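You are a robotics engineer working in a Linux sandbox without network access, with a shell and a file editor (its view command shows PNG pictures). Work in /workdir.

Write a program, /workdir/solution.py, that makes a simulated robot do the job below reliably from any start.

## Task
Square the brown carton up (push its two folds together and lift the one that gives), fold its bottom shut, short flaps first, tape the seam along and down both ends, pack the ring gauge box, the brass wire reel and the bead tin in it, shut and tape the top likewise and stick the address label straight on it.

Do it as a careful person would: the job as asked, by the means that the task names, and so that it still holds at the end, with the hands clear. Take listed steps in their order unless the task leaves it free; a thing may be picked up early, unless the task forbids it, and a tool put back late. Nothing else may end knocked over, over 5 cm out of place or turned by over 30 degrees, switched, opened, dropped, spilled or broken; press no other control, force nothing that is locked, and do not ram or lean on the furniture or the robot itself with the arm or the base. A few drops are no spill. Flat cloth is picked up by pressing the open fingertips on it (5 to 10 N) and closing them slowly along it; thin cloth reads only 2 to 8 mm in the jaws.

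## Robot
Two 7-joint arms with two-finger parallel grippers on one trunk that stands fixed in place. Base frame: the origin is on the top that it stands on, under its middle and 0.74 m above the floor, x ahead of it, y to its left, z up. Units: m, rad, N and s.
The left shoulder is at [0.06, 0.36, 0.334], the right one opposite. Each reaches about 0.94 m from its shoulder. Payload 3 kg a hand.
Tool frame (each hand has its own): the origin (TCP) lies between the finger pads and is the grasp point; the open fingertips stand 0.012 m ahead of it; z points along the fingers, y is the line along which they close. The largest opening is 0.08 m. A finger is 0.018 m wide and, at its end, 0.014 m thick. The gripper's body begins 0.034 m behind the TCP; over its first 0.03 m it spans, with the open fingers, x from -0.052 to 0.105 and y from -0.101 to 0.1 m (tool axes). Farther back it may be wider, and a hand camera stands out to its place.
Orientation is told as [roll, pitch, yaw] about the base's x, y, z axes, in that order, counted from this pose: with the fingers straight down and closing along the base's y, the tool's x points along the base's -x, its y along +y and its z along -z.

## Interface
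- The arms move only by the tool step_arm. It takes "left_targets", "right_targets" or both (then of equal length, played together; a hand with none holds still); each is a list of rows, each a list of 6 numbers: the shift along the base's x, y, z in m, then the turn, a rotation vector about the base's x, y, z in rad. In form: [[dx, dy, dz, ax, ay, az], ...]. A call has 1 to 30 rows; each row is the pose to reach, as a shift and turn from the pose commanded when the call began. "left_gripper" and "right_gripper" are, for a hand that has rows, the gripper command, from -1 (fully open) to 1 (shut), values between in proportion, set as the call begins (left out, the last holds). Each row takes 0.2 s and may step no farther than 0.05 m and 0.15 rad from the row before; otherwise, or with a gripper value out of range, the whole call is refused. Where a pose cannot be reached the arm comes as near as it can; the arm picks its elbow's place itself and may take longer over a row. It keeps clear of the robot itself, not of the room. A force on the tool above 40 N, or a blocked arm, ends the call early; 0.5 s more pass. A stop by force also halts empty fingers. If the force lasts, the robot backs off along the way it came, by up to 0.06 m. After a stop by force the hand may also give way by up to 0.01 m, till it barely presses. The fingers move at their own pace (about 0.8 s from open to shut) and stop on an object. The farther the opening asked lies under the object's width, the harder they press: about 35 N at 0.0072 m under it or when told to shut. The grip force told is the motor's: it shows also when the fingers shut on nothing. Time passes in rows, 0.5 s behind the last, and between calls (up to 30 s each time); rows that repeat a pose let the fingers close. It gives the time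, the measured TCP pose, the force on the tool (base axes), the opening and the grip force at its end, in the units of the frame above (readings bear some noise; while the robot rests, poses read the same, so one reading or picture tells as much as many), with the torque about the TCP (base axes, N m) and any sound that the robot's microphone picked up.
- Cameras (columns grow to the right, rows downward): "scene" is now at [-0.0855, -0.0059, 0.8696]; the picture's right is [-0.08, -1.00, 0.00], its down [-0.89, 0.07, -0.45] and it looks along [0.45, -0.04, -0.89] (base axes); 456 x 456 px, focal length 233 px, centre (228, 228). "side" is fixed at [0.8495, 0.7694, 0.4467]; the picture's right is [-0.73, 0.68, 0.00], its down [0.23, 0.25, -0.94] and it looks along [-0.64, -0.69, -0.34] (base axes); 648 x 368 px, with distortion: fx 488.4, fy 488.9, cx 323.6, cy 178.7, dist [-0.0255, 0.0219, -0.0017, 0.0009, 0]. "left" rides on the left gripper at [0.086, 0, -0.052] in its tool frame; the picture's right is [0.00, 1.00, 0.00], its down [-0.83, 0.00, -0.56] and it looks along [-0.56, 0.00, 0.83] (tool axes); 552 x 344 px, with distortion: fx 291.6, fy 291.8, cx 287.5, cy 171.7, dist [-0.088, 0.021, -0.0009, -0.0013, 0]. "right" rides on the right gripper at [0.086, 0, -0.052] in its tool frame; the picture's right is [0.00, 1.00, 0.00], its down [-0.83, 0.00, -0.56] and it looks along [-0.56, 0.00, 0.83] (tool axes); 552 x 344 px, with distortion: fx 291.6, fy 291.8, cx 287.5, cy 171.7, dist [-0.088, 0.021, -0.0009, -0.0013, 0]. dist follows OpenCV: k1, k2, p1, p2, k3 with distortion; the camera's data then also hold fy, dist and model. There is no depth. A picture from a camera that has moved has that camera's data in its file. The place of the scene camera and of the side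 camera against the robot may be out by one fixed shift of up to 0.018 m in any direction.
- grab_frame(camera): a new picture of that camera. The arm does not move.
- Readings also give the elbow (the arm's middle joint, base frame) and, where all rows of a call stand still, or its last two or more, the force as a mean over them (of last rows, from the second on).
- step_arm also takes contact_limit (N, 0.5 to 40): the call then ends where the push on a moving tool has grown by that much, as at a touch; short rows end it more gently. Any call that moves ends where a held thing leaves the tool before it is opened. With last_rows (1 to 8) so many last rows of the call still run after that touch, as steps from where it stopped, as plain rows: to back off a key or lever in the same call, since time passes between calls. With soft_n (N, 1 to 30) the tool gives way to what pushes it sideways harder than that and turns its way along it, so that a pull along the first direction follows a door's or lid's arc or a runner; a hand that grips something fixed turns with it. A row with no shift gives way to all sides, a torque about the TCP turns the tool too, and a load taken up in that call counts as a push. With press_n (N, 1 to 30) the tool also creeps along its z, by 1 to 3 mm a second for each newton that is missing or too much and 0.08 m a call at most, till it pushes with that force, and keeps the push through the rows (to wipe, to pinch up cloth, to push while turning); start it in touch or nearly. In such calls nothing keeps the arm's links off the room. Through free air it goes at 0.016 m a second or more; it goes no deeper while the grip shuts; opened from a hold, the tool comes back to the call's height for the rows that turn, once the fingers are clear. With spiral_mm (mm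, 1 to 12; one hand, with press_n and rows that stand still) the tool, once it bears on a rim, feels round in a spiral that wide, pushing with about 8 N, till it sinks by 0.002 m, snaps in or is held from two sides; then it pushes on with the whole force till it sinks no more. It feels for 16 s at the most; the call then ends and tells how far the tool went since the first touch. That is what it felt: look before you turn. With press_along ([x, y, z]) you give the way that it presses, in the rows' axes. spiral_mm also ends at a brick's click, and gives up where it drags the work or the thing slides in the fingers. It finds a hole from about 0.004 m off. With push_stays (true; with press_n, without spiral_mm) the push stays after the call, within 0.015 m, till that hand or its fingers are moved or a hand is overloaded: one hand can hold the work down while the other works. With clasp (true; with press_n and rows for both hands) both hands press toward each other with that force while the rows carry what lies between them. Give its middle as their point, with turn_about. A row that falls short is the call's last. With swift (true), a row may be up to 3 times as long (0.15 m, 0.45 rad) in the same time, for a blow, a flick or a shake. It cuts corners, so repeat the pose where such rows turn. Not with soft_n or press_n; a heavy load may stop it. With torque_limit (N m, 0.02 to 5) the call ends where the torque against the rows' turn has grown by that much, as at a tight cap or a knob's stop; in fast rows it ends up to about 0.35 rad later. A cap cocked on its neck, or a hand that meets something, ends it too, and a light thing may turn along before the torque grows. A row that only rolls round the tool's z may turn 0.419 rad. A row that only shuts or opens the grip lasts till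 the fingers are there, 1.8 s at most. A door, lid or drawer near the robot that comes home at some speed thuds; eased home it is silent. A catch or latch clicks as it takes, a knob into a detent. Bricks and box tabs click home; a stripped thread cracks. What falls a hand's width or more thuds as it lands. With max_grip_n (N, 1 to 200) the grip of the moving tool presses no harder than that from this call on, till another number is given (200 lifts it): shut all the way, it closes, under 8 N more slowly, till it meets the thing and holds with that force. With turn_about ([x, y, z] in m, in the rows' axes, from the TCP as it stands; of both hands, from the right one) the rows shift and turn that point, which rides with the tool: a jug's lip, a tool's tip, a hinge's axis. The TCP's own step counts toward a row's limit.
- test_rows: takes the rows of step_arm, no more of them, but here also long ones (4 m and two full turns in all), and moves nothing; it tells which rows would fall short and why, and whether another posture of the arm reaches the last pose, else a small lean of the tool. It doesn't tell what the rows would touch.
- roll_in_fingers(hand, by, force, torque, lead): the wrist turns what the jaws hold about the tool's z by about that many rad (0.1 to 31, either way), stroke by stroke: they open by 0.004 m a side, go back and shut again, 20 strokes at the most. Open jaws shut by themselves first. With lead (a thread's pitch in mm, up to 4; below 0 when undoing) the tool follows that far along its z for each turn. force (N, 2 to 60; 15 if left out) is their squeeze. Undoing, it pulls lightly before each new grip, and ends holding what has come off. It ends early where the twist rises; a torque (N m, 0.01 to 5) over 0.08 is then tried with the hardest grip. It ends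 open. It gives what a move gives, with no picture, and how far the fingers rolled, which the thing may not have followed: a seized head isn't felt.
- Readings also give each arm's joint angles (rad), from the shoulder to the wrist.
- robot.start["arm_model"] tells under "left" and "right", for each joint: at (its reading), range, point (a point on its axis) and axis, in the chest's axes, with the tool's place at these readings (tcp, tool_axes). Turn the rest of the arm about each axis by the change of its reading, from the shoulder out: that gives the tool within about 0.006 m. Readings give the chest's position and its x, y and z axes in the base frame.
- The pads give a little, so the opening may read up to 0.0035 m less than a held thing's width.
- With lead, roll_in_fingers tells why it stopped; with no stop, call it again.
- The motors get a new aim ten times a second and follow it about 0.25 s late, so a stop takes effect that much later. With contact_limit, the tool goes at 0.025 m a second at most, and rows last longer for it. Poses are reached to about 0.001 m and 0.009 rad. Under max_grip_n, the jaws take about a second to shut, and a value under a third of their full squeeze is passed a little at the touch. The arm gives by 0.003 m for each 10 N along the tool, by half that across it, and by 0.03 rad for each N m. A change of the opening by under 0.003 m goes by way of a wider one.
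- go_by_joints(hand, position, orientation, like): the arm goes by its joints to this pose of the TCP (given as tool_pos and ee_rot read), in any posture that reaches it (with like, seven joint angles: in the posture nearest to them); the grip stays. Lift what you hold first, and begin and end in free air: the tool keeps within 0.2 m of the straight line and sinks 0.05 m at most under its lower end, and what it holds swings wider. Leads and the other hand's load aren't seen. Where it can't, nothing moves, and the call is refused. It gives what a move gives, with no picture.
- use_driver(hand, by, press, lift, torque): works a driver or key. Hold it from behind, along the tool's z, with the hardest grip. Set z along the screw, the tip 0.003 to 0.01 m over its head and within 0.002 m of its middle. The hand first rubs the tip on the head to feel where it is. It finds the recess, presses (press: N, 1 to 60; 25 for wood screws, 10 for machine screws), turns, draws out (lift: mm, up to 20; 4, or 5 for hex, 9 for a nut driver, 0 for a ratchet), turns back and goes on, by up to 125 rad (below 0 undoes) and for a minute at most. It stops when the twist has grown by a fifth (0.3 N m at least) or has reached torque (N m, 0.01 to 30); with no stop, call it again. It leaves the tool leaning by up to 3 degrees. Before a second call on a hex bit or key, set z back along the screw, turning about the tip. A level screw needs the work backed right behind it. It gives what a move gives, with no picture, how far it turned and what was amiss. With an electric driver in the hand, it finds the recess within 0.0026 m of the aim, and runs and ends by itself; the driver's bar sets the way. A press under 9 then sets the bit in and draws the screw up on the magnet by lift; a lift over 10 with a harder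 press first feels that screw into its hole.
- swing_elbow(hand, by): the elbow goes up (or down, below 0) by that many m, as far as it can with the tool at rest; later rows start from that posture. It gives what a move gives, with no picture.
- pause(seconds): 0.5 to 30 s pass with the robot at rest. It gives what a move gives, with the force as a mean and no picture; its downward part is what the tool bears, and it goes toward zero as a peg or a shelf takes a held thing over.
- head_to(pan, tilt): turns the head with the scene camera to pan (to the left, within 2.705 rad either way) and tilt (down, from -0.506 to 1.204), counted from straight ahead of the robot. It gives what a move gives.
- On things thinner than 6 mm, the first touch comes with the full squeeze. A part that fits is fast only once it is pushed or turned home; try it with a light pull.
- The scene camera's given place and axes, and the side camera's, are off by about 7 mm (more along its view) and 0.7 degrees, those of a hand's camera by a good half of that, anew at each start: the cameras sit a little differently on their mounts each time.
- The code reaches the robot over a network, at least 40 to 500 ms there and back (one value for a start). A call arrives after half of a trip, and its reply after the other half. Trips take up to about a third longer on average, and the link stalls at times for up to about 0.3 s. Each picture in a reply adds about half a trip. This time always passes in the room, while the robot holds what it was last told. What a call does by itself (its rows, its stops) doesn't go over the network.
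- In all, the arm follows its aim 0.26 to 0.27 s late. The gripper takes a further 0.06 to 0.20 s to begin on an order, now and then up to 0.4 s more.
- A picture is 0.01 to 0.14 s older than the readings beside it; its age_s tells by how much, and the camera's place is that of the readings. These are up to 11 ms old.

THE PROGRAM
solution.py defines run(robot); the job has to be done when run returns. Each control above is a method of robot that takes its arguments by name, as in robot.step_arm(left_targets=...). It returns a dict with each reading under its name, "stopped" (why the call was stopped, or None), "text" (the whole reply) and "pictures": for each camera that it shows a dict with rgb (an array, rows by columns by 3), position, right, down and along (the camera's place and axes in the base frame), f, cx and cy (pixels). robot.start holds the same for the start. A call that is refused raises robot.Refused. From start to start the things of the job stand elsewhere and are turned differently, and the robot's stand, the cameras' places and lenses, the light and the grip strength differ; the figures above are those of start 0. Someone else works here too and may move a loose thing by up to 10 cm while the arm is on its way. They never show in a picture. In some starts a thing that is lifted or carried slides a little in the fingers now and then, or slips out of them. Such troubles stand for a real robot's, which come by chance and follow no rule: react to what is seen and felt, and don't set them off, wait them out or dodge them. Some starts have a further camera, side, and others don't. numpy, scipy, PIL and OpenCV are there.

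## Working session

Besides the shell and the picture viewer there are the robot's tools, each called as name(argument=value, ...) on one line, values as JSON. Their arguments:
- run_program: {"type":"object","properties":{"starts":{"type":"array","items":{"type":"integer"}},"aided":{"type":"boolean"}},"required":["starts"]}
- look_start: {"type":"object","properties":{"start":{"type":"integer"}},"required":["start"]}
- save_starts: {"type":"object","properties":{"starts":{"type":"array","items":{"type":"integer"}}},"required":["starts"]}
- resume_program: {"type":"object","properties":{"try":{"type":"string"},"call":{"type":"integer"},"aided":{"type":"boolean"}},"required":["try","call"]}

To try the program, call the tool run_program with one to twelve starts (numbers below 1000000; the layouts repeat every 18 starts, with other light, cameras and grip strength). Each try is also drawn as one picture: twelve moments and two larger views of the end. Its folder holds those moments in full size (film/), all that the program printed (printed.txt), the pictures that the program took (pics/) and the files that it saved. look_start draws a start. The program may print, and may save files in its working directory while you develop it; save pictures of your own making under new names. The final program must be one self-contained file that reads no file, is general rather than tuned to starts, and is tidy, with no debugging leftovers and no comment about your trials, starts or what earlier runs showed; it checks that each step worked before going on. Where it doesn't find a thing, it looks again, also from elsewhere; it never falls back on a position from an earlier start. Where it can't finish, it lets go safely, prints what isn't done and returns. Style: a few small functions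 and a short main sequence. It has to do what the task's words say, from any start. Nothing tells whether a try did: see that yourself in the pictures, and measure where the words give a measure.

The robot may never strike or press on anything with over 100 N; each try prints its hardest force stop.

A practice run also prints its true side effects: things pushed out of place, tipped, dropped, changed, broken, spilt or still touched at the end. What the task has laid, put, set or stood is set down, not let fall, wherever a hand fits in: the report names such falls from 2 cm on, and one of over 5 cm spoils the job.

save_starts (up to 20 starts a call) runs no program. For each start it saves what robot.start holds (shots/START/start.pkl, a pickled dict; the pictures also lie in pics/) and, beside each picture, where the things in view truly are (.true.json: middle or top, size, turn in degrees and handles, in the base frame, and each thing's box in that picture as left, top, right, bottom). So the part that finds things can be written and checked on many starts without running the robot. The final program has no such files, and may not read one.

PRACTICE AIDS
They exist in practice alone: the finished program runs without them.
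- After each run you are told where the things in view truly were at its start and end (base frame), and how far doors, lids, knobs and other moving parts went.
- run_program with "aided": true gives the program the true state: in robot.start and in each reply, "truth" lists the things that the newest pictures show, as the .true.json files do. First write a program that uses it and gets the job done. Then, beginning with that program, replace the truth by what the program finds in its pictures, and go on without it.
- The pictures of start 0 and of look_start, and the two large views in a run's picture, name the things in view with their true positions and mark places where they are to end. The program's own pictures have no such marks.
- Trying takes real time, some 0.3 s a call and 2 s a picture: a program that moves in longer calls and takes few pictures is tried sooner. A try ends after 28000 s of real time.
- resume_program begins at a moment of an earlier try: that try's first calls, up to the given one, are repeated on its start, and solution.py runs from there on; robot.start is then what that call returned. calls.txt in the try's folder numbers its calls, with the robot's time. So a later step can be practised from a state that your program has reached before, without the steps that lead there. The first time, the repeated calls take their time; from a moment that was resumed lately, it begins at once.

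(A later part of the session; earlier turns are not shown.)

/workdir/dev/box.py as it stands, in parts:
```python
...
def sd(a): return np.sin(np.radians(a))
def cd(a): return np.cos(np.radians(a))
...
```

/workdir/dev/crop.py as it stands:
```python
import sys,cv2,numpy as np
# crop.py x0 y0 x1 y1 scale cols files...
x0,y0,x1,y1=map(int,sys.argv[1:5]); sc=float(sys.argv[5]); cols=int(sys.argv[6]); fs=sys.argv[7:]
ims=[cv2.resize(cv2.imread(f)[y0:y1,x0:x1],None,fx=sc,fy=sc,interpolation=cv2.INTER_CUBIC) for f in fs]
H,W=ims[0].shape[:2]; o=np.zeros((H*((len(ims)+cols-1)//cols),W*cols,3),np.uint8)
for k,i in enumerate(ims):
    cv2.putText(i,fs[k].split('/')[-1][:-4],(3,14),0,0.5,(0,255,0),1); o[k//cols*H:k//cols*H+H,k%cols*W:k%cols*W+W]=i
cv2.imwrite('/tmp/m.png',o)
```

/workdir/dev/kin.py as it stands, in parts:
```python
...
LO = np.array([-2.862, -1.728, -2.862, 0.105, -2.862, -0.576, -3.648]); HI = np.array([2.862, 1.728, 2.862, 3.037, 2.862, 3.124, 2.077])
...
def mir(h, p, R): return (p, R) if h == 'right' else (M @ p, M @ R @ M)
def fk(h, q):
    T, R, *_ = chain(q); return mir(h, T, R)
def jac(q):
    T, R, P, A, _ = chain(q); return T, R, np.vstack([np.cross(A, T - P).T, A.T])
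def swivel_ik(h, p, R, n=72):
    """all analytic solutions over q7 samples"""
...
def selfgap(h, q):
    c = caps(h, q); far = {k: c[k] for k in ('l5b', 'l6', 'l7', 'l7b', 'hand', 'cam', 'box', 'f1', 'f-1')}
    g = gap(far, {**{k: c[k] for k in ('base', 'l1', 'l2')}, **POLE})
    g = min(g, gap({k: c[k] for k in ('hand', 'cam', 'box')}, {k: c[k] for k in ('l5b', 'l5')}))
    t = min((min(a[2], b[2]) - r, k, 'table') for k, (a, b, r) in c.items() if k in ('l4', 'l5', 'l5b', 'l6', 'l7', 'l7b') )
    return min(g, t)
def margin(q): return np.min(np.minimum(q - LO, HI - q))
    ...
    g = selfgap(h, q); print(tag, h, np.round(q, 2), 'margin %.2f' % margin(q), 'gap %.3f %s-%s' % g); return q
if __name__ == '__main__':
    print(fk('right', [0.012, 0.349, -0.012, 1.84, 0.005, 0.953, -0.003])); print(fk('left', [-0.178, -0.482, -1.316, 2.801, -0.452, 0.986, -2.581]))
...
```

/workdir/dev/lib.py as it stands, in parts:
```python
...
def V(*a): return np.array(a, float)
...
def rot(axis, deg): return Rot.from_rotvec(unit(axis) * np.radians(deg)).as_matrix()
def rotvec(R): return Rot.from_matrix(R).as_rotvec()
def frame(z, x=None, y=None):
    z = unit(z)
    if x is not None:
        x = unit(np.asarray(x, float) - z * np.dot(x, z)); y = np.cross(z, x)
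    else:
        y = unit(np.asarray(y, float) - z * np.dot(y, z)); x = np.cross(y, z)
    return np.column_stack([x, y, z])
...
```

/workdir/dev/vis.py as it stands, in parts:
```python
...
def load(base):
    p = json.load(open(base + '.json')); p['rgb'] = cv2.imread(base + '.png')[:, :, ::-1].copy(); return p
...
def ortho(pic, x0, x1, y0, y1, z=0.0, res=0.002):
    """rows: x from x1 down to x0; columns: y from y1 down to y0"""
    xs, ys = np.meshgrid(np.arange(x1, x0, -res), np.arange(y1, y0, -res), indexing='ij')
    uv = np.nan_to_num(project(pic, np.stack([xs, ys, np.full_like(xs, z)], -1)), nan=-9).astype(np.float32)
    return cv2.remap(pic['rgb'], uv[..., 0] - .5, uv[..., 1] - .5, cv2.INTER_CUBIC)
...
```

resume_program(try="023_start7", call=198, aided=true)

```text
start 7: the program ran to its end; ended at 428 s after 33 calls; force stops 0; side effects: kit carton back bottom is still touched; kit gun is still touched; picture: runs/024_start7/film.png
truly, at the start (base frame, m): brown carton middle [0.254, 0.135, 0.002], turned 90.0 degrees; ring gauge box middle [0.279, -0.278, 0.019], turned -148.0 degrees; brown carton inside top [0.299, 0.135, 0.079], turned 90.0 degrees; brass wire reel middle [0.27, -0.184, 0.017], turned -148.0 degrees; bead tin middle [0.197, -0.229, 0.018], turned -148.0 degrees; address label middle [0.08, -0.13, 0.075], turned 90.0 degrees; brown carton front bottom flap middle [0.343, 0.135, 0.002], turned to 0.0 degrees (shut 90.0, open 0.0); brown carton left bottom flap middle [0.339, 0.105, 0.008], turned to 0.0 degrees (shut 90.0, open 0.0); brown carton back bottom flap middle [0.343, 0.285, 0.011], turned to 0.0 degrees (shut 90.0, open 0.0); brown carton left wall middle [0.254, 0.105, 0.008], turned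 to 2.0 degrees (shut 90.0, open 0.0)
truly, at the end (base frame, m): brown carton middle [0.378, 0.134, 0.126], turned 87.0 degrees; ring gauge box middle [0.285, -0.296, 0.019], turned -154.0 degrees; brown carton inside top [0.301, 0.138, 0.171], turned 87.0 degrees; brass wire reel middle [0.285, -0.201, 0.017], turned -154.0 degrees; bead tin middle [0.209, -0.239, 0.018], turned -154.0 degrees; address label middle [0.08, -0.13, 0.075], turned 90.0 degrees; brown carton back bottom flap middle [0.263, 0.14, 0.177], turned to 90.3 degrees (shut 90.0, open 0.0); brown carton back wall middle [0.225, 0.142, 0.126], turned to 90.3 degrees (shut 90.0, open 0.0); red tape gun middle [0.291, -0.043, 0.267], turned 88.0 degrees; brown carton left bottom flap middle [0.298, 0.069, 0.173], turned to 90.0 degrees (shut 90.0, open 0.0); brown carton front bottom flap middle [0.34, 0.136, 0.177], turned to 90.3 degrees (shut 90.0, open 0.0); brown carton left wall middle [0.296, 0.031, 0.126], turned to 89.7 degrees (shut 90.0, open 0.0); brown carton right wall middle [0.306, 0.245, 0.126], turned to 89.7 degrees (shut 90.0, open 0.0); brown carton back top flap middle [0.228, 0.142, 0.038], turned to 4.8 degrees (shut 90.0, open 0.0); brown carton left top flap middle [0.296, 0.031, 0.041], turned to -0.8 degrees (shut 90.0, open 0.0); brown carton front top flap middle [0.378, 0.134, 0.038], turned to 0.6 degrees (shut 90.0, open 0.0)
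truly, parts that move: brown carton front bottom flap turns from 90 (shut) to 0 (open) degrees: 0 at the start, 0 to 90.3 on the way, 90.3 at the end; brown carton left bottom flap turns from 90 (shut) to 0 (open) degrees: 0 at the start, 0 to 90 on the way, 90 at the end; brown carton back bottom flap turns from 90 (shut) to 0 (open) degrees: 0 at the start, 0 to 90.3 on the way, 90.3 at the end; brown carton left wall turns from 90 (shut) to 0 (open) degrees: 2 at the start, 2 to 89.7 on the way, 89.7 at the end; brown carton back wall turns from 90 (shut) to 0 (open) degrees: 90.3 at the start, 90.3 to 90.4 on the way, 90.3 at the end; brown carton right bottom flap turns from 90 (shut) to 0 (open) degrees: 90 at the start, 90 to 90 on the way, 90 at the end; brown carton right wall turns from 90 (shut) to 0 (open) degrees: 89.7 at the start, 89.6 to 89.7 on the way, 89.7 at the end; brown carton left top flap turns from 90 (shut) to 0 (open) degrees: -0.9 at the start, -0.9 to -0.8 on the way, -0.8 at the end
d): the force on the tool changed 
   7 roller [-0.0003  0.1267  0.119 ] [-0.5, 4.3, -3.2] [0.74, -0.07, 0.05] [-0.2  0.1  0.2  2.3  0.   2.1 -3.5]  
   8 roller [0.001  0.1235 0.1489] [0.8, 5.7, -4.8] [1.09, -0.04, 0.02] [-0.2  0.   0.2  2.3  0.   2.2 -3.5] heard: rip 
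   9 roller [0.0001 0.1214 0.1786] [0.2, 5.6, -2.1] [0.97, -0.1, 0.05] [-0.2 -0.   0.2  2.2  0.   2.3 -3.5] heard: rip 
   GUN [0.311, 0.348, 0.297] -98.0 92 centre in tool [ 0.0577 -0.0186  0.0161] handle in tool [-0.0314  0.0011 -0.0103] {}
   11 roller [-0.001   0.1039  0.1927] [-0.5, -0.4, -4.0] [0.03, 0.0, -0.01] [-0.2 -0.1  0.2  2.2  0.1  2.3 -3.5]  
   12 roller [0.0001 0.0387 0.1881] [0.4, 0.7, 5.0] [-0.62, -0.14, 0.04] [-0.1 -0.   0.3  2.2  0.3  2.3 -3.3] heard: rip, rip 
[15]  R p=[0.2419 0.1392 0.1977] r=[-0.0 -0.53 -0.06] F=[0.3 1.1 0.5] T=[-0.01 0.0 -0.03] o=0.0799 q=[-0.5 -0.6 1.8 2.4 0.1 0.6 1.4]  
[16]  R p=[0.242 0.1395 0.1933] r=[0.0 -0.52 -0.05] F=[-0.2 -5.6 19.0] T=[-0.16 0.08 0.01] o=0.0799 q=[-0.5 -0.6 1.8 2.4 0.1 0.6 1.4]  
   18 roller [-0.0007 -0.0315  0.1919] [-0.5, -0.1, -1.3] [-0.14, 0.0, 0.01] [ 0.1  0.2  0.5  1.9  0.6  2.2 -2.2] heard: rip 
   20 roller [ 0.0001 -0.1065  0.1911] [-0.4, -3.8, -0.3] [-0.31, -0.06, -0.09] [ 0.5  0.7  0.5  1.4  0.6  2.2 -1.3] heard: rip 
   GUN [0.289, -0.062, 0.308] 88.0 90 centre in tool [ 0.0573 -0.0171  0.0158] handle in tool [-0.032   0.0001 -0.0097] {}
   22 roller [ 0.0022 -0.1162  0.1804] [0.0, 0.6, -4.4] [-0.35, 0.02, 0.01] [ 0.5  0.8  0.5  1.4  0.6  2.2 -1.3]  
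   23 roller [ 0.0014 -0.1137  0.1473] [0.2, -6.2, -4.1] [-1.04, 0.08, -0.07] [ 0.5  0.8  0.5  1.4  0.6  2.1 -1.4] heard: rip 
   24 roller [-0.0013 -0.1106  0.1203] [0.1, -5.3, -3.7] [-1.08, 0.01, -0.07] [ 0.5  0.8  0.5  1.4  0.5  2.1 -1.4] heard: rip 
   GUN [0.289, -0.066, 0.236] 88.0 90 centre in tool [ 0.0582 -0.0158  0.0151] handle in tool [-0.0324 -0.0013 -0.0093] {}
   26 roller [ 0.0003 -0.1091  0.122 ] [-0.5, -0.8, -4.2] [-0.34, 0.01, 0.02] [ 0.4  0.7  0.5  1.5  0.5  2.1 -1.5]  
   28 roller [ 0.0013 -0.1155  0.1205] [0.2, -1.8, -3.4] [-0.49, 0.02, 0.0] [ 0.3  0.6  0.6  1.7  0.5  2.  -1.8] heard: snap 
   30 roller [ 0.0003 -0.1267  0.1202] [-1.1, -3.4, -0.9] [-0.55, 0.04, -0.02] [ 0.3  0.5  0.6  1.7  0.6  2.  -2. ]  
   32 roller [-0.0004 -0.1589  0.1199] [-0.2, 0.1, -4.1] [-0.24, -0.04, -0.04] [ 0.3  0.6  0.6  1.6  0.6  2.  -1.9]  
   GUN [0.291, -0.044, 0.267] 88.0 91 centre in tool [ 0.0576 -0.0167  0.015 ] handle in tool [-0.0317 -0.0005 -0.0097] {}
```

```bash
cd /workdir; r=runs/024_start7; head -6 $r/printed.txt | cut -c1-250; python dev/crop.py 220 40 440 250 2.5 3 $r/b.png $r/c.png $r/d45.png $r/d35.png $r/d25.png $r/e.png; tail -12 $r/calls.txt
```

```text
   CARTON None backb=90 backt=6 back=90 frontb=90 leftb=90 leftt=-1 left=90 rightb=90 right=90 ([0.377, 0.132, 0.126], 87.0, 90) ([0.3, 0.136, 0.171], 87.0)
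[0.3001 0.1364 0.    ] 87.0
[4] joints  L p=[0.3125 0.3698 0.3055] r=[0.95 -1.14 2.18] F=[-0.3 -0.3 -4.6] T=[0.04 0.0 0.02] o=0.0217 q=[-0.3 0.0 0.2 2.3 -0.0 2.1 -3.5]  
   5 roller [-0.0005  0.1288  0.1207] [-0.4, 0.4, -3.8] [0.05, 0.03, -0.02] [-0.2  0.1  0.2  2.3  0.   2.1 -3.5]  
[6]  L p=[0.3124 0.3551 0.3015] r=[0.94 -1.14 2.19] F=[1.0 1.3 -4.0] T=[0.26 -0.03 -0.02] o=0.0217 q=[-0.2 0.1 0.2 2.3 0.0 2.1 -3.5] stopped in row 5 (left hand): changed by as much as was asked 
   6 roller [-0.0001  0.1271  0.1198] [1.0, 1.3, -4.0] [0.26, -0.03, -0.02] [-0.2  0.1  0.2  2.3  0.   2.1 -3.5]  stopped in row 5 (left hand): the force on the tool changed 
220 410.5 s step_arm
221 412.8 s step_arm
222 415.1 s step_arm
223 415.5 s grab_frame
224 418.1 s step_arm
225 418.5 s grab_frame
226 421.1 s step_arm
227 421.4 s grab_frame
228 424.0 s step_arm
229 424.4 s grab_frame
230 426.9 s step_arm
231 427.2 s grab_frame
```

View /tmp/m.png

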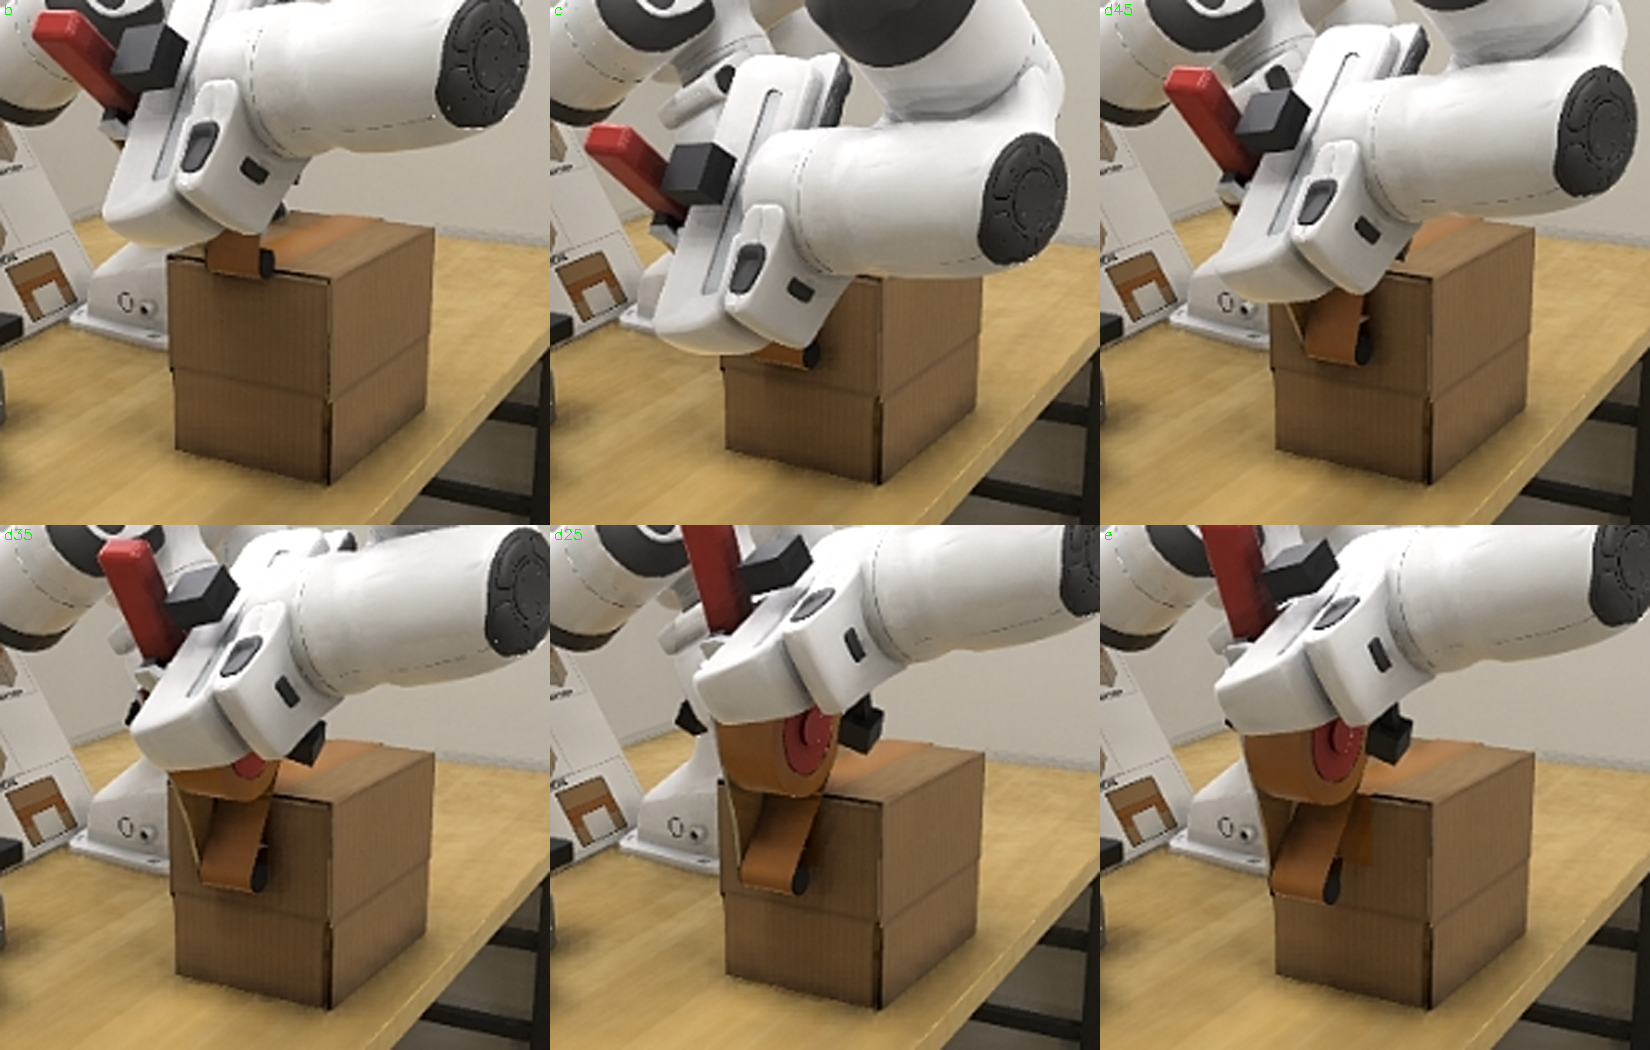

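```bash
cd /workdir; export PYTHONPATH=$PYTHONPATH:/workdir/dev
cat >> dev/kin.py <<'E'
def track(h, q, poses, w=np.ones(7), step=0.01, null=0.0, home=None):
    """follow poses by pseudo-inverse; returns q at each pose"""
    q = np.array(q, float); out = []
    for p, R in poses:
        p, R = mir(h, np.asarray(p, float), R); p0, R0, _ = jac(q); a = rotvec(R @ R0.T)
        n = int(max(np.linalg.norm(p - p0) / step, np.linalg.norm(a) / (3 * step))) + 1
        for i in list(range(1, n + 1)) + [n, n]:
            T, Rq, J = jac(q); e = np.r_[p0 + (p - p0) * i / n - T, rotvec(Rot.from_rotvec(a * i / n).as_matrix() @ R0 @ Rq.T)]
            Jw = J * w; Ji = w[:, None] * (Jw.T @ np.linalg.inv(Jw @ Jw.T + 1e-5 * np.eye(6))); dq = Ji @ e
            if null: dq += (np.eye(7) - Ji @ J) @ (null * ((LO + HI) / 2 if home is None else home) - null * q)
            q = q + dq
        out.append(q.copy())
    return out
E
python - <<'E'
s=open('dev/kin.py').read(); i=s.index("if __name__"); j=s.index("def track"); open('dev/kin.py','w').write(s[:i]+s[j:])
E
cat > /tmp/a.py <<'E'
from kin import *
import glob
E=[]
for f in sorted(glob.glob('runs/02[0-4]*/q.log')):
    L=[json.loads(l) for l in open(f)]
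    for a,b in zip(L,L[1:]):
        if b[1]!='step_arm': continue
        for k,h in ((2,'left'),(3,'right')):
            q0,q1=np.array(a[k]),np.array(b[k])
            if np.abs(q1-q0).max()>0.25:
                q=track(h,q0,[fk(h,q1)])[0]; print(f[5:8],b[0],h[0],np.round(q1-q0,2),'err',np.round(q-q1,2))
E
python /tmp/a.py
```

```text
020 6 l [ 0.55 -0.06 -1.    0.41 -0.57 -0.61  0.42] err [ 0.06  0.03 -0.05  0.01  0.04 -0.03 -0.03]
020 8 l [-0.48  0.2   1.27 -0.53  0.88  0.7  -0.12] err [ 0.2  -0.08 -0.18 -0.   -0.09  0.02  0.07]
020 15 l [-2.3  -0.83  2.53 -0.15  0.38  1.05  1.96] err [ 2.29  1.13 -2.08  0.04 -0.15 -0.14  0.86]
021 5 l [ 1.    0.12 -0.72 -0.28  0.99  0.8  -0.55] err [-0.02 -0.14  0.04  0.   -0.05 -0.    0.12]
023 2 r [ 0.04  0.52  0.11 -0.3  -0.73  0.04  0.72] err [-0.04  0.02  0.04 -0.   -0.04  0.01  0.03]
023 16 r [-0.11 -0.37  0.09  0.04  0.51  0.08 -0.38] err [-0.09 -0.05  0.09 -0.    0.07  0.01 -0.05]
023 20 r [-0.31 -0.46  0.54 -0.04 -0.07 -0.22  1.88] err [ 0.07 -0.26 -0.06 -0.03  0.43  0.08 -0.3 ]
023 25 l [ 0.54  0.25 -0.22 -0.19  0.24 -0.03  0.49] err [ 0.01  0.03 -0.02 -0.    0.01  0.01 -0.03]
023 26 l [ 0.27 -0.07 -0.14 -0.09  0.03 -0.04  0.24] err [ 0.01  0.02 -0.02 -0.    0.01  0.01 -0.02]
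023 27 l [ 0.34 -0.59  0.08 -0.24 -0.24 -0.15  0.79] err [ 0.16  0.37 -0.33 -0.02  0.24  0.1  -0.29]
023 28 l [-0.02 -0.26  0.16  0.   -0.17 -0.02  0.2 ] err [ 0.02  0.26 -0.16 -0.    0.17  0.02 -0.2 ]
024 14 r [-0.11 -0.36  0.09  0.04  0.5   0.07 -0.38] err [-0.1  -0.06  0.1  -0.    0.08  0.01 -0.06]
024 15 r [-0.32 -0.48  0.54 -0.04 -0.06 -0.22  1.88] err [ 0.07 -0.25 -0.06 -0.02  0.42  0.08 -0.29]
024 17 l [ 0.18  0.12  0.16 -0.18  0.23 -0.01  0.79] err [-0.01  0.    0.01  0.   -0.   -0.    0.  ]
024 18 l [ 0.08  0.11  0.04 -0.1   0.06 -0.03  0.27] err [-0.  0.  0.  0. -0. -0.  0.]
024 19 l [ 0.27  0.4   0.02 -0.37  0.06 -0.06  0.71] err [ 0.01 -0.   -0.01 -0.    0.    0.   -0.  ]
```

```bash
cd /workdir; export PYTHONPATH=$PYTHONPATH:/workdir/dev; cat > /tmp/a.py <<'E'
from kin import *
from box import sd,cd
def flip(c,s,ph,i,z,G=np.eye(3)):
    R=G@rot(Y,ph)@frame(-s*Y,x=-Z)@rot(Y,i*cd(ph))
    return c+G@V(0,s*0.121,z),R
def seq(c,s,sg,i0,i1,mid):
    out=[flip(c,s,0,i0,0.125)]
    for a in np.linspace(0,180,13): out.append(flip(c+mid*sd(a),s,sg*a,i0 if a<90 else i1,0.17))
    out.append(flip(c,s,sg*180,i1,0.056)); return out
for c in (V(0.3,0.138,0),V(0.22,0.13,0),V(0.25,0.08,0)):
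  for sg in (-1,1):
   for i0,i1 in ((25,30),):
    for h,s in (('left',1),('right',-1)):
        S=seq(c,s,sg,i0,i1,V(0,0,0)); res=[]
        for q0 in swivel_ik(h,*S[0],n=48):
            if abs(q0[0])>2 or abs(q0[2])>2 or margin(q0)<0.05: continue
            Q=track(h,q0,S,step=0.03); m=min(margin(q) for q in Q)
            if m<0: continue
            g=min(selfgap(h,q) for q in Q[::2]+Q[-1:]); res.append((min(m,0.3)+5*min(g[0],0.04),m,g,q0,Q[-1]))
        res.sort(key=lambda t:-t[0]); print(c,sg,h,len(res),*( (round(res[0][1],2),'%.3f %s %s'%res[0][2],np.round(res[0][3],2),np.round(res[0][4],2)) if res else ()))
E
time python /tmp/a.py
```

```text
[0.3   0.138 0.   ] -1 left 0
[0.3   0.138 0.   ] -1 right 0
[0.3   0.138 0.   ] 1 left 0
[0.3   0.138 0.   ] 1 right 9 0.22 0.057 l5b l2 [-0.21  0.28  0.98  2.68  2.22  0.77 -3.04] [-0.42  0.89  1.05  2.49  2.38  0.36 -0.54]
[0.22 0.13 0.  ] -1 left 0
[0.22 0.13 0.  ] -1 right 0
[0.22 0.13 0.  ] 1 left 0
[0.22 0.13 0.  ] 1 right 2 0.01 0.020 l5b l2 [-0.41 -0.86  1.78  2.96  2.76  1.4  -2.31] [-0.06  0.53  0.87  2.72  2.51  0.73 -0.33]
[0.25 0.08 0.  ] -1 left 0
[0.25 0.08 0.  ] -1 right 1 0.04 -0.001 l5b l2 [-0.94  1.18  1.25  2.7   2.71  0.14  1.96] [-1.13 -0.57  2.13  2.89  2.49  1.37  0.39]
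[0.25 0.08 0.  ] 1 left 0
[0.25 0.08 0.  ] 1 right 0
real	0m2.413s
user	0m2.525s
sys	0m0.049s
```

```bash
cd /workdir; export PYTHONPATH=$PYTHONPATH:/workdir/dev; cat > /tmp/a.py <<'E'
from kin import *
from box import sd,cd
def flip(c,s,ph,i,z,G=np.eye(3)):
    R=G@rot(Y,ph)@frame(-s*Y,x=-Z)@rot(Y,i*cd(ph))
    return c+G@V(0,s*0.121,z),R
for c in (V(0.3,0.138,0),V(0.22,0.13,0),V(0.4,0,0)):
  for h,s in (('left',1),('right',-1)):
    print(c,h)
    for a,i,z in ((0,25,.125),(0,25,.17),(-90,0,.17),(90,0,.17),(180,30,.17),(180,30,.056)):
        S=[q for q in swivel_ik(h,*flip(c,s,a,i,z),n=120) if abs(q[0])<2.2 and abs(q[2])<2.2 and selfgap(h,q)[0]>0]
        b=max(S,key=lambda q:margin(np.r_[q[:6],0])) if S else None
        print('  ',a,z,len(S),S and (np.round(b,2),sorted({round(q[6]*2)/2 for q in S})))
E
time python /tmp/a.py | sed 's/np.float64//g'
```

```text
[0.3   0.138 0.   ] left
   0 0.125 10 (array([ 0.85, -1.4 , -2.18,  3.02, -0.97,  0.8 , -1.48]), [-2.5, -1.5, 0.5, 1.5])
   0 0.17 2 (array([-0.98, -0.34,  0.78,  3.02,  1.29,  1.46, -2.83]), [-3.0])
   -90 0.17 27 (array([ 1.05,  0.9 , -1.28,  2.82,  1.43,  2.42,  1.45]), [-3.5, 1.5, 2.0])
   90 0.17 51 (array([ 1.14,  1.17, -1.3 ,  2.81,  1.52,  2.67, -1.72]), [-1.5, -1.0, -0.5])
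   180 0.17 0 []
   180 0.056 115 (array([-0.29,  0.25,  0.14,  2.89,  1.41,  1.01,  0.01]), [-3.0, -2.5, -2.0, -1.5, 0.0, 0.5, 1.0, 1.5])
[0.3   0.138 0.   ] right
   0 0.125 69 (array([-0.65,  0.91,  1.3 ,  2.57,  2.38,  0.28, -3.65]), [-3.5, -3.0, -2.5, -2.0, -1.5, 0.5, 1.0, 2.0])
   0 0.17 86 (array([-0.76,  0.86,  1.48,  2.59,  2.39,  0.22, -3.55]), [-3.5, -3.0, -2.5, -2.0, -1.5, -1.0, 0.0, 0.5, 1.0, 2.0])
   -90 0.17 54 (array([-0.9 ,  1.28,  1.29,  2.66,  1.9 ,  0.42,  1.16]), [-3.5, -3.0, -2.5, 1.0, 1.5, 2.0])
   90 0.17 64 (array([-0.91,  1.34,  1.3 ,  2.65,  1.91,  0.36, -2.01]), [-2.5, -2.0, -1.5, -1.0, -0.5, 0.0, 0.5])
   180 0.17 100 (array([-0.73,  0.73,  1.52,  2.58,  2.39,  0.19, -0.28]), [-3.0, -2.5, -2.0, -1.0, -0.5, 0.0, 0.5, 1.0, 1.5, 2.0])
   180 0.056 69 (array([-0.36,  0.81,  1.02,  2.51,  2.34,  0.43, -0.42]), [-3.0, -2.5, -2.0, -1.5, -1.0, -0.5, 0.0, 0.5, 1.0])
[0.22 0.13 0.  ] left
   0 0.125 0 []
   0 0.17 9 (array([-1.87,  1.19,  1.25,  2.84,  2.84, -0.56,  1.4 ]), [0.5, 1.5])
   -90 0.17 0 []
   90 0.17 0 []
   180 0.17 25 (array([-1.88,  1.14,  1.36,  2.87,  2.82, -0.53, -1.63]), [-3.0, -2.5, -1.5])
   180 0.056 0 []
[0.22 0.13 0.  ] right
   0 0.125 49 (array([-0.61,  0.71,  1.35,  2.77,  2.54,  0.52, -3.65]), [-3.5, -3.0, -2.5, -2.0, 0.5, 1.0, 2.0])
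   0 0.17 66 (array([-0.81,  0.73,  1.59,  2.78,  2.61,  0.39, -3.65]), [-3.5, -3.0, -2.5, -2.0, 0.5, 1.0])
   -90 0.17 55 (array([-0.95,  1.46,  1.21,  2.78,  2.14,  0.35,  0.73]), [-3.5, 0.5, 1.0, 1.5, 2.0])
   90 0.17 56 (array([-0.95,  1.44,  1.21,  2.78,  2.14,  0.36, -2.4 ]), [-3.0, -2.5, -2.0, -1.5, -1.0, -0.5])
   180 0.17 81 (array([-0.83,  0.55,  1.73,  2.78,  2.59,  0.37, -0.28]), [-2.5, -2.0, -1.0, -0.5, 0.0, 0.5, 1.0, 1.5])
   180 0.056 48 (array([-0.17,  0.61,  0.95,  2.7 ,  2.52,  0.67, -0.42]), [-2.5, -1.5, -1.0, -0.5, 0.0, 0.5, 1.0])
[0.4 0.  0. ] left
   0 0.125 162 (array([-0.99,  0.52,  1.24,  2.68,  1.49,  0.63, -2.83]), [-3.0, -2.5, -2.0, -1.5, -1.0, 0.0, 0.5, 1.0, 1.5, 2.0])
   0 0.17 159 (array([-1.27,  0.38,  1.54,  2.73,  1.48,  0.72, -2.69]), [-2.5, -2.0, -1.5, -1.0, 0.5, 1.0, 1.5, 2.0])
   -90 0.17 59 (array([-1.07,  0.64,  1.11,  2.67,  1.41,  1.02,  1.79]), [-3.5, -1.0, 2.0])
   90 0.17 89 (array([-1.13,  0.72,  1.16,  2.67,  1.36,  0.94, -1.34]), [-1.5, -1.0, -0.5, 0.0])
   180 0.17 159 (array([-1.32,  0.42,  1.64,  2.73,  1.42,  0.59,  0.54]), [-3.0, -2.5, -2.0, -1.5, -1.0, -0.5, 0.5, 1.0, 1.5, 2.0])
   180 0.056 166 (array([-0.85,  0.82,  1.08,  2.59,  1.47,  0.34,  0.15]), [-3.0, -2.5, -1.5, -1.0, -0.5, 0.0, 0.5, 1.0, 1.5, 2.0])
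[0.4 0.  0. ] right
   0 0.125 162 (array([-0.99,  0.52,  1.24,  2.68,  1.49,  0.63, -2.83]), [-3.0, -2.5, -2.0, -1.5, -1.0, 0.0, 0.5, 1.0, 1.5, 2.0])
   0 0.17 159 (array([-1.27,  0.38,  1.54,  2.73,  1.48,  0.72, -2.69]), [-2.5, -2.0, -1.5, -1.0, 0.5, 1.0, 1.5, 2.0])
   -90 0.17 59 (array([-1.07,  0.64,  1.11,  2.67,  1.41,  1.02,  1.79]), [-3.5, -1.0, 2.0])
   90 0.17 89 (array([-1.13,  0.72,  1.16,  2.67,  1.36,  0.94, -1.34]), [-1.5, -1.0, -0.5, 0.0])
   180 0.17 159 (array([-1.32,  0.42,  1.64,  2.73,  1.42,  0.59,  0.54]), [-3.0, -2.5, -2.0, -1.5, -1.0, -0.5, 0.5, 1.0, 1.5, 2.0])
   180 0.056 166 (array([-0.85,  0.82,  1.08,  2.59,  1.47,  0.34,  0.15]), [-3.0, -2.5, -1.5, -1.0, -0.5, 0.0, 0.5, 1.0, 1.5, 2.0])
real	0m3.130s
user	0m3.217s
sys	0m0.046s
```

```bash
cd /workdir; export PYTHONPATH=$PYTHONPATH:/workdir/dev; cat > /tmp/a.py <<'E'
from kin import *
from box import sd,cd
def cl(c,s,ph,i,z,x=0):
    R=rot(Y,ph)@rot(X,-s*i)@frame(-Z,x=s*Y)
    return c+V(x,s*0.123,z),R
for c in (V(0.3,0.138,0),V(0.22,0.13,0),V(0.25,0.08,0)):
  for a0 in (60,75,-30,-15):
   for i in (42,):
    for h,s in (('left',1),('right',-1)):
        d=-1 if a0>0 else 1
        S=[cl(c,s,a0,i,0.115)]+[cl(c,s,a0+d*a,i,0.16) for a in (0,30,60,90)]+[cl(c,s,a0+d*90,i,0.07)]; res=[]
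        for q0 in swivel_ik(h,*S[0],n=72):
            if abs(q0[0])>2 or abs(q0[2])>2 or margin(q0)<0.05: continue
            Q=track(h,q0,S,step=0.03); m=min(margin(q) for q in Q)
            if m<0: continue
            g=min(selfgap(h,q) for q in Q); res.append((min(m,0.3)+5*min(g[0],0.04),m,g,q0,Q[-1]))
        res.sort(key=lambda t:-t[0]); print(c,a0,h,len(res),*( (round(res[0][1],2),'%.3f %s %s'%res[0][2],np.round(res[0][3],2),np.round(res[0][4],2)) if res else ()))
E
time python /tmp/a.py
```

```text
[0.3   0.138 0.   ] 60 left 0
[0.3   0.138 0.   ] 60 right 1 0.01 0.012 l5b pole [-0.33  0.61  0.94  2.45  0.95  0.87 -1.39] [-0.7  -0.82  2.01  2.66  2.85  0.77 -2.85]
[0.3   0.138 0.   ] 75 left 0
[0.3   0.138 0.   ] 75 right 6 0.33 0.054 l5b pole [-0.32  0.74  0.87  2.37  0.89  1.03 -1.23] [-0.87 -0.64  2.03  2.65  2.53  0.79 -2.67]
[0.3   0.138 0.   ] -30 left 0
[0.3   0.138 0.   ] -30 right 19 0.16 0.052 l5b pole [-0.42 -1.09  1.84  2.74  2.7   0.83 -2.44] [-1.58 -0.82  2.21  2.35  1.68  1.8  -1.67]
[0.3   0.138 0.   ] -15 left 0
[0.3   0.138 0.   ] -15 right 23 0.33 0.046 l7 table [ 1.61  0.15 -0.58  2.6   2.53  0.42 -3.08] [ 1.15  0.74 -0.58  2.25  1.5   1.78 -1.54]
[0.22 0.13 0.  ] 60 left 0
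[0.22 0.13 0.  ] 60 right 0
[0.22 0.13 0.  ] 75 left 0
[0.22 0.13 0.  ] 75 right 4 0.16 0.017 hand plate [-0.29  0.64  0.92  2.56  1.09  0.98 -1.39] [-0.37 -0.89  1.94  2.79  2.71  0.83 -2.36]
[0.22 0.13 0.  ] -30 left 0
[0.22 0.13 0.  ] -30 right 11 0.11 0.020 hand plate [ 0.05 -1.45  1.99  2.85  2.75  0.8  -1.87] [-1.19 -0.95  2.03  2.57  1.9   1.97 -1.67]
[0.22 0.13 0.  ] -15 left 0
[0.22 0.13 0.  ] -15 right 19 0.23 0.034 hand plate [-0.33 -0.47  1.7   2.78  2.63  0.56 -2.68] [ 0.07  0.63  0.57  2.48  1.2   1.1  -1.53]
[0.25 0.08 0.  ] 60 left 0
[0.25 0.08 0.  ] 60 right 0
[0.25 0.08 0.  ] 75 left 0
[0.25 0.08 0.  ] 75 right 4 0.1 0.060 l5b l1 [ 0.68  0.39 -0.16  2.53  1.26  1.5  -1.55] [ 0.74  0.14  0.24  2.78  2.76  0.55 -3.45]
[0.25 0.08 0.  ] -30 left 0
[0.25 0.08 0.  ] -30 right 0
[0.25 0.08 0.  ] -15 left 0
[0.25 0.08 0.  ] -15 right 19 0.16 0.046 l7 table [ 0.33 -0.05  0.71  2.82  2.66  0.44 -3.24] [ 0.33  0.54  0.18  2.48  1.19  1.34 -1.59]
real	0m4.431s
user	0m4.567s
sys	0m0.038s
```

```bash
cd /workdir; export PYTHONPATH=$PYTHONPATH:/workdir/dev; cat dev/vis.py; cat > /tmp/a.py <<'E'
import json,glob
for s in range(18):
    T={}
    for f in sorted(glob.glob(f'shots/{s}/pics/*.true.json')):
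        d=json.load(open(f)); d=d if isinstance(d,list) else d.get('things',d)
        for t in d: T[t['name']]=t
    g=lambda n:(T[n]['centre'][:2],int(T[n]['yaw'])) if n in T else None
    print(s,*[g(n) for n in('brown carton','red tape gun','address label','ring gauge box')],[T[n]['centre'][:2] for n in ('brass wire reel','bead tin') if n in T],len(glob.glob(f'shots/{s}/pics/*side.png')))
E
python /tmp/a.py | tr -d ','
```

```text
import numpy as np, cv2, json
def load(base):
    p = json.load(open(base + '.json')); p['rgb'] = cv2.imread(base + '.png')[:, :, ::-1].copy(); return p
def project(pic, P):
    P = np.asarray(P, float); d = P - np.asarray(pic['position'])
    z = d @ np.asarray(pic['along']); z = np.where(z > 1e-3, z, np.nan)
    x, y = d @ np.asarray(pic['right']) / z, d @ np.asarray(pic['down']) / z
    k1, k2, p1, p2, k3 = pic['dist'] if 'dist' in pic else (0,) * 5
    r2 = x * x + y * y; k = 1 + r2 * (k1 + r2 * (k2 + r2 * k3))
    x, y = x * k + 2 * p1 * x * y + p2 * (r2 + 2 * x * x), y * k + p1 * (r2 + 2 * y * y) + 2 * p2 * x * y
    return np.stack([pic['f'] * x + pic['cx'], pic.get('fy', pic['f']) * y + pic['cy']], -1)
def ortho(pic, x0, x1, y0, y1, z=0.0, res=0.002):
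    """rows: x from x1 down to x0; columns: y from y1 down to y0"""
    xs, ys = np.meshgrid(np.arange(x1, x0, -res), np.arange(y1, y0, -res), indexing='ij')
    uv = np.nan_to_num(project(pic, np.stack([xs, ys, np.full_like(xs, z)], -1)), nan=-9).astype(np.float32)
    return cv2.remap(pic['rgb'], uv[..., 0] - .5, uv[..., 1] - .5, cv2.INTER_CUBIC)
def ray(pic, uv):
    K = np.array([[pic['f'], 0, pic['cx']], [0, pic.get('fy', pic['f']), pic['cy']], [0, 0, 1]])
    n = cv2.undistortPoints(np.asarray(uv, float).reshape(-1, 1, 2), K, np.asarray(pic.get('dist', [0] * 5), float)).reshape(-1, 2)
    return n[:, :1] * np.asarray(pic['right']) + n[:, 1:] * np.asarray(pic['down']) + np.asarray(pic['along'])
def onplane(pic, uv, z):
    r = ray(pic, uv); o = np.asarray(pic['position']); return o + r * ((z - o[2]) / r[:, 2])[:, None]
0 None None ([0.08 -0.13] 90) ([0.359 -0.137] -79) [[0.268 -0.113] [0.284 -0.197]] 1
1 None None ([0.08 -0.13] 90) ([0.325 -0.152] -4) [[0.277 -0.234] [0.363 -0.24]] 1
2 None None ([0.08 -0.13] 90) ([0.299 -0.213] -76) [[0.206 -0.193] [0.227 -0.276]] 1
3 None None ([0.27 0.08] -90) ([0.057 0.128] 179) [[0.101 0.212] [0.015 0.214]] 1
4 ([0.083 -0.171] -103) ([0.145 -0.546] -3) ([0.25 0.057] -105) ([0.086 0.197] 1) [[0.046 0.11] [0.132 0.113]] 1
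5 ([0.06 0.162] 151) None ([0.16 -0.09] 104) ([0.315 0.031] 31) [[0.322 -0.064] [0.396 -0.02]] 1
6 ([0.287 0.174] 94) None ([0.044 -0.146] 91) ([0.271 -0.22] -117) [[0.215 -0.144] [0.176 -0.22]] 1
7 ([0.254 0.135] 90) None ([0.08 -0.13] 90) ([0.279 -0.278] -148) [[0.27 -0.184] [0.197 -0.229]] 1
8 None None ([0.08 -0.13] 90) ([0.19 -0.198] 77) [[0.264 -0.258] [0.283 -0.174]] 1
9 ([0.299 0.159] 104) None ([0.079 -0.166] 108) ([0.231 -0.128] 85) [[0.312 -0.177] [0.319 -0.091]] 1
10 None None ([0.08 -0.13] 90) ([0.249 -0.198] 119) [[0.343 -0.193] [0.302 -0.118]] 1
11 ([0.156 0.158] 60) None ([0.04 -0.133] 83) ([0.204 -0.205] 148) [[0.285 -0.156] [0.212 -0.11]] 1
12 None None ([0.038 -0.181] 84) ([0.215 -0.108] 2) [[0.176 -0.194] [0.261 -0.192]] 1
13 ([0.153 0.143] 96) None ([0.008 -0.171] 67) ([0.213 -0.097] -18) [[0.147 -0.165] [0.228 -0.192]] 1
14 None None ([0.08 -0.13] 90) ([0.238 -0.187] 60) [[0.29 -0.266] [0.334 -0.192]] 1
15 ([0.21 0.103] 90) None ([0.08 -0.13] 90) ([0.209 -0.179] 77) [[0.283 -0.239] [0.302 -0.155]] 1
16 ([0.204 0.135] 90) None ([0.03 -0.13] 90) ([0.304 -0.124] -107) [[0.235 -0.059] [0.21 -0.141]] 1
17 None None ([0.08 -0.13] 90) ([0.249 -0.134] 85) [[0.33 -0.184] [0.338 -0.098]] 1
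```

```bash
cd /workdir; export PYTHONPATH=$PYTHONPATH:/workdir/dev; cat > /tmp/a.py <<'E'
from vis import *
import glob
ims=[]
for s in range(18):
    p=load(glob.glob(f'shots/{s}/pics/*scene.png')[0][:-4]); res=0.003
    o=ortho(p,-0.1,0.5,-0.65,0.65,0,res)[:,:,::-1].copy()
    for x in np.arange(0,0.51,0.1):
        for y in np.arange(-0.6,0.61,0.1): cv2.circle(o,(int((0.65-y)/res),int((0.5-x)/res)),1,(255,0,0) if abs(y)>0.01 else (0,0,255),-1)
    cv2.putText(o,str(s),(3,18),0,0.6,(0,255,0),2); ims.append(o)
ims+= [ims[0]*0]*2
cv2.imwrite('/tmp/m.png',np.vstack([np.hstack(ims[i:i+4]) for i in range(0,20,4)]))
E
python /tmp/a.py
```

```text
(no output)
```

View /tmp/m.png

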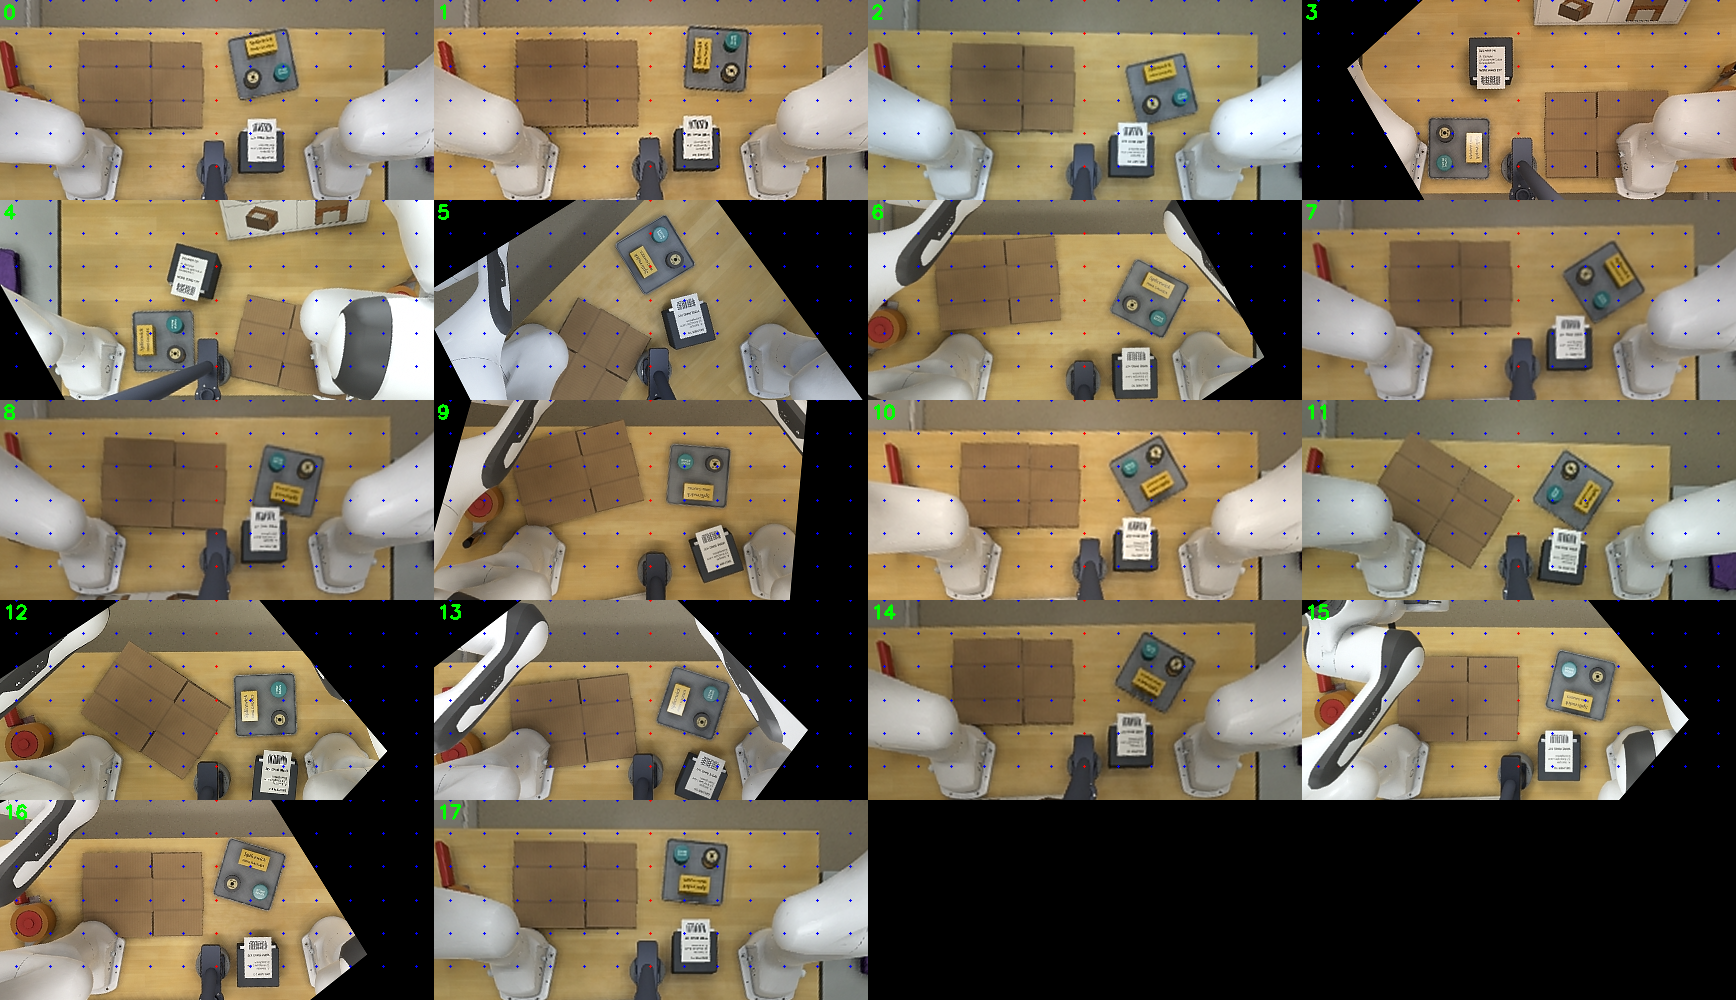

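```bash
cd /workdir; export PYTHONPATH=$PYTHONPATH:/workdir/dev
cat >> dev/kin.py <<'E'
def search(h, S, tag='', n=60, step=0.03):
    res = []
    for q0 in swivel_ik(h, *S[0], n=n):
        if abs(q0[0]) > 2 or abs(q0[2]) > 2 or margin(q0) < 0.03: continue
        Q = track(h, q0, S, step=step); m = min(margin(q) for q in Q)
        if m < 0 or np.linalg.norm(fk(h, Q[-1])[0] - S[-1][0]) > 0.002: continue
        g = min(selfgap(h, q) for q in Q); res.append((min(m, 0.35) + 5 * min(g[0], 0.04) - 0.02 * (abs(q0[0]) + abs(q0[2])), m, g, q0, Q[-1]))
    res.sort(key=lambda t: -t[0])
    if tag: print(tag, h[0], len(res), *((round(res[0][1], 2), '%.3f %s %s' % res[0][2], np.round(res[0][3], 1), np.round(res[0][4], 1)) if res else ()))
    return res
E
cat > /tmp/a.py <<'E'
from kin import *
from box import sd,cd
def cl(p,s,ph,i):
    R=rot(Y,ph)@rot(X,-s*i)@frame(-Z,x=s*Y)
    return p+V(0,s*0.12,0),R
for c,xe in ((V(0.3,0.138,0),0.33),(V(0.225,0.10,0),0.27),(V(0.3,0.1,0),0.3)):
  for a0 in (100,115):
   for i in (8,):
    for h,s in (('left',1),('right',-1)):
        S=[cl(c+V(0.12,0,0.126),s,a0,i),cl(c+V(0.06,0,0.126),s,a0,i)]+[cl(V(xe+0.03,0.1,0.19),s,a0-a,i) for a in (10,30,60,90)]+[cl(V(xe,0.1,0.138),s,a0-90,i)]
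        search(h,S,f'{c} {a0}')
E
time python /tmp/a.py
```

```text
[0.3   0.138 0.   ] 100 l 21 0.15 0.036 l7 table [-0.5  1.1  0.6  1.7  0.1  2.2 -0.9] [-0.6 -0.5  1.1  2.9  0.9  0.8 -1.8]
[0.3   0.138 0.   ] 100 r 9 0.44 0.036 l7 table [ 0.4  1.1  0.1  1.3  0.8  2.2 -0.9] [ 0.7  0.   0.1  2.6  0.4  0.5 -1.1]
[0.3   0.138 0.   ] 115 l 23 0.35 -0.025 l7 table [-0.5  1.3  0.7  1.6  0.2  2.3 -0.7] [-1.1 -0.9  1.5  2.7  1.1  1.5 -2. ]
[0.3   0.138 0.   ] 115 r 8 0.44 -0.025 l7 table [ 0.5  1.3  0.   1.2  1.1  2.5 -0.8] [ 0.9  0.1 -0.2  2.5  0.6  0.9 -1.2]
[0.225 0.1   0.   ] 100 l 8 0.01 0.013 l6 table [-0.9  1.5  1.1  2.  -0.2  2.  -0.4] [-1.7  1.2  1.7  3.  -1.2  1.1 -0.4]
[0.225 0.1   0.   ] 100 r 13 0.38 0.036 l7 table [-0.2  1.2  0.8  1.8  0.4  1.8 -0.7] [-0.5 -0.4  1.5  2.7  1.   0.7 -1.3]
[0.225 0.1   0.   ] 115 l 23 0.21 -0.025 l7 table [ 1.1  1.4 -0.9  1.7  0.5  2.7 -2.3] [ 2.3  1.5 -1.7  2.8  1.3  2.  -2.1]
[0.225 0.1   0.   ] 115 r 13 0.44 -0.025 l7 table [ 0.4  1.1  0.2  1.6  0.8  2.3 -1. ] [ 0.7  0.   0.2  2.6  0.6  0.8 -1.1]
[0.3 0.1 0. ] 100 l 17 0.05 0.036 l7 table [-0.3  1.   0.5  1.7  0.2  2.2 -1. ] [-0.2 -0.5  0.8  3.   0.8  0.8 -1.7]
[0.3 0.1 0. ] 100 r 11 0.38 0.036 l7 table [ 0.4  1.1  0.1  1.4  0.8  2.3 -1. ] [ 0.8  0.   0.1  2.7  0.5  0.5 -1. ]
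[0.3 0.1 0. ] 115 l 23 0.29 -0.025 l7 table [ 0.8  1.4 -0.8  1.4  0.5  2.8 -2.1] [ 2.2  1.3 -1.7  2.8  1.2  1.8 -2.1]
[0.3 0.1 0. ] 115 r 9 0.49 -0.025 l7 table [ 0.4  1.2 -0.   1.3  1.   2.5 -0.9] [ 0.9  0.1 -0.1  2.5  0.6  0.8 -1.2]
real	0m2.760s
user	0m2.843s
sys	0m0.047s
```

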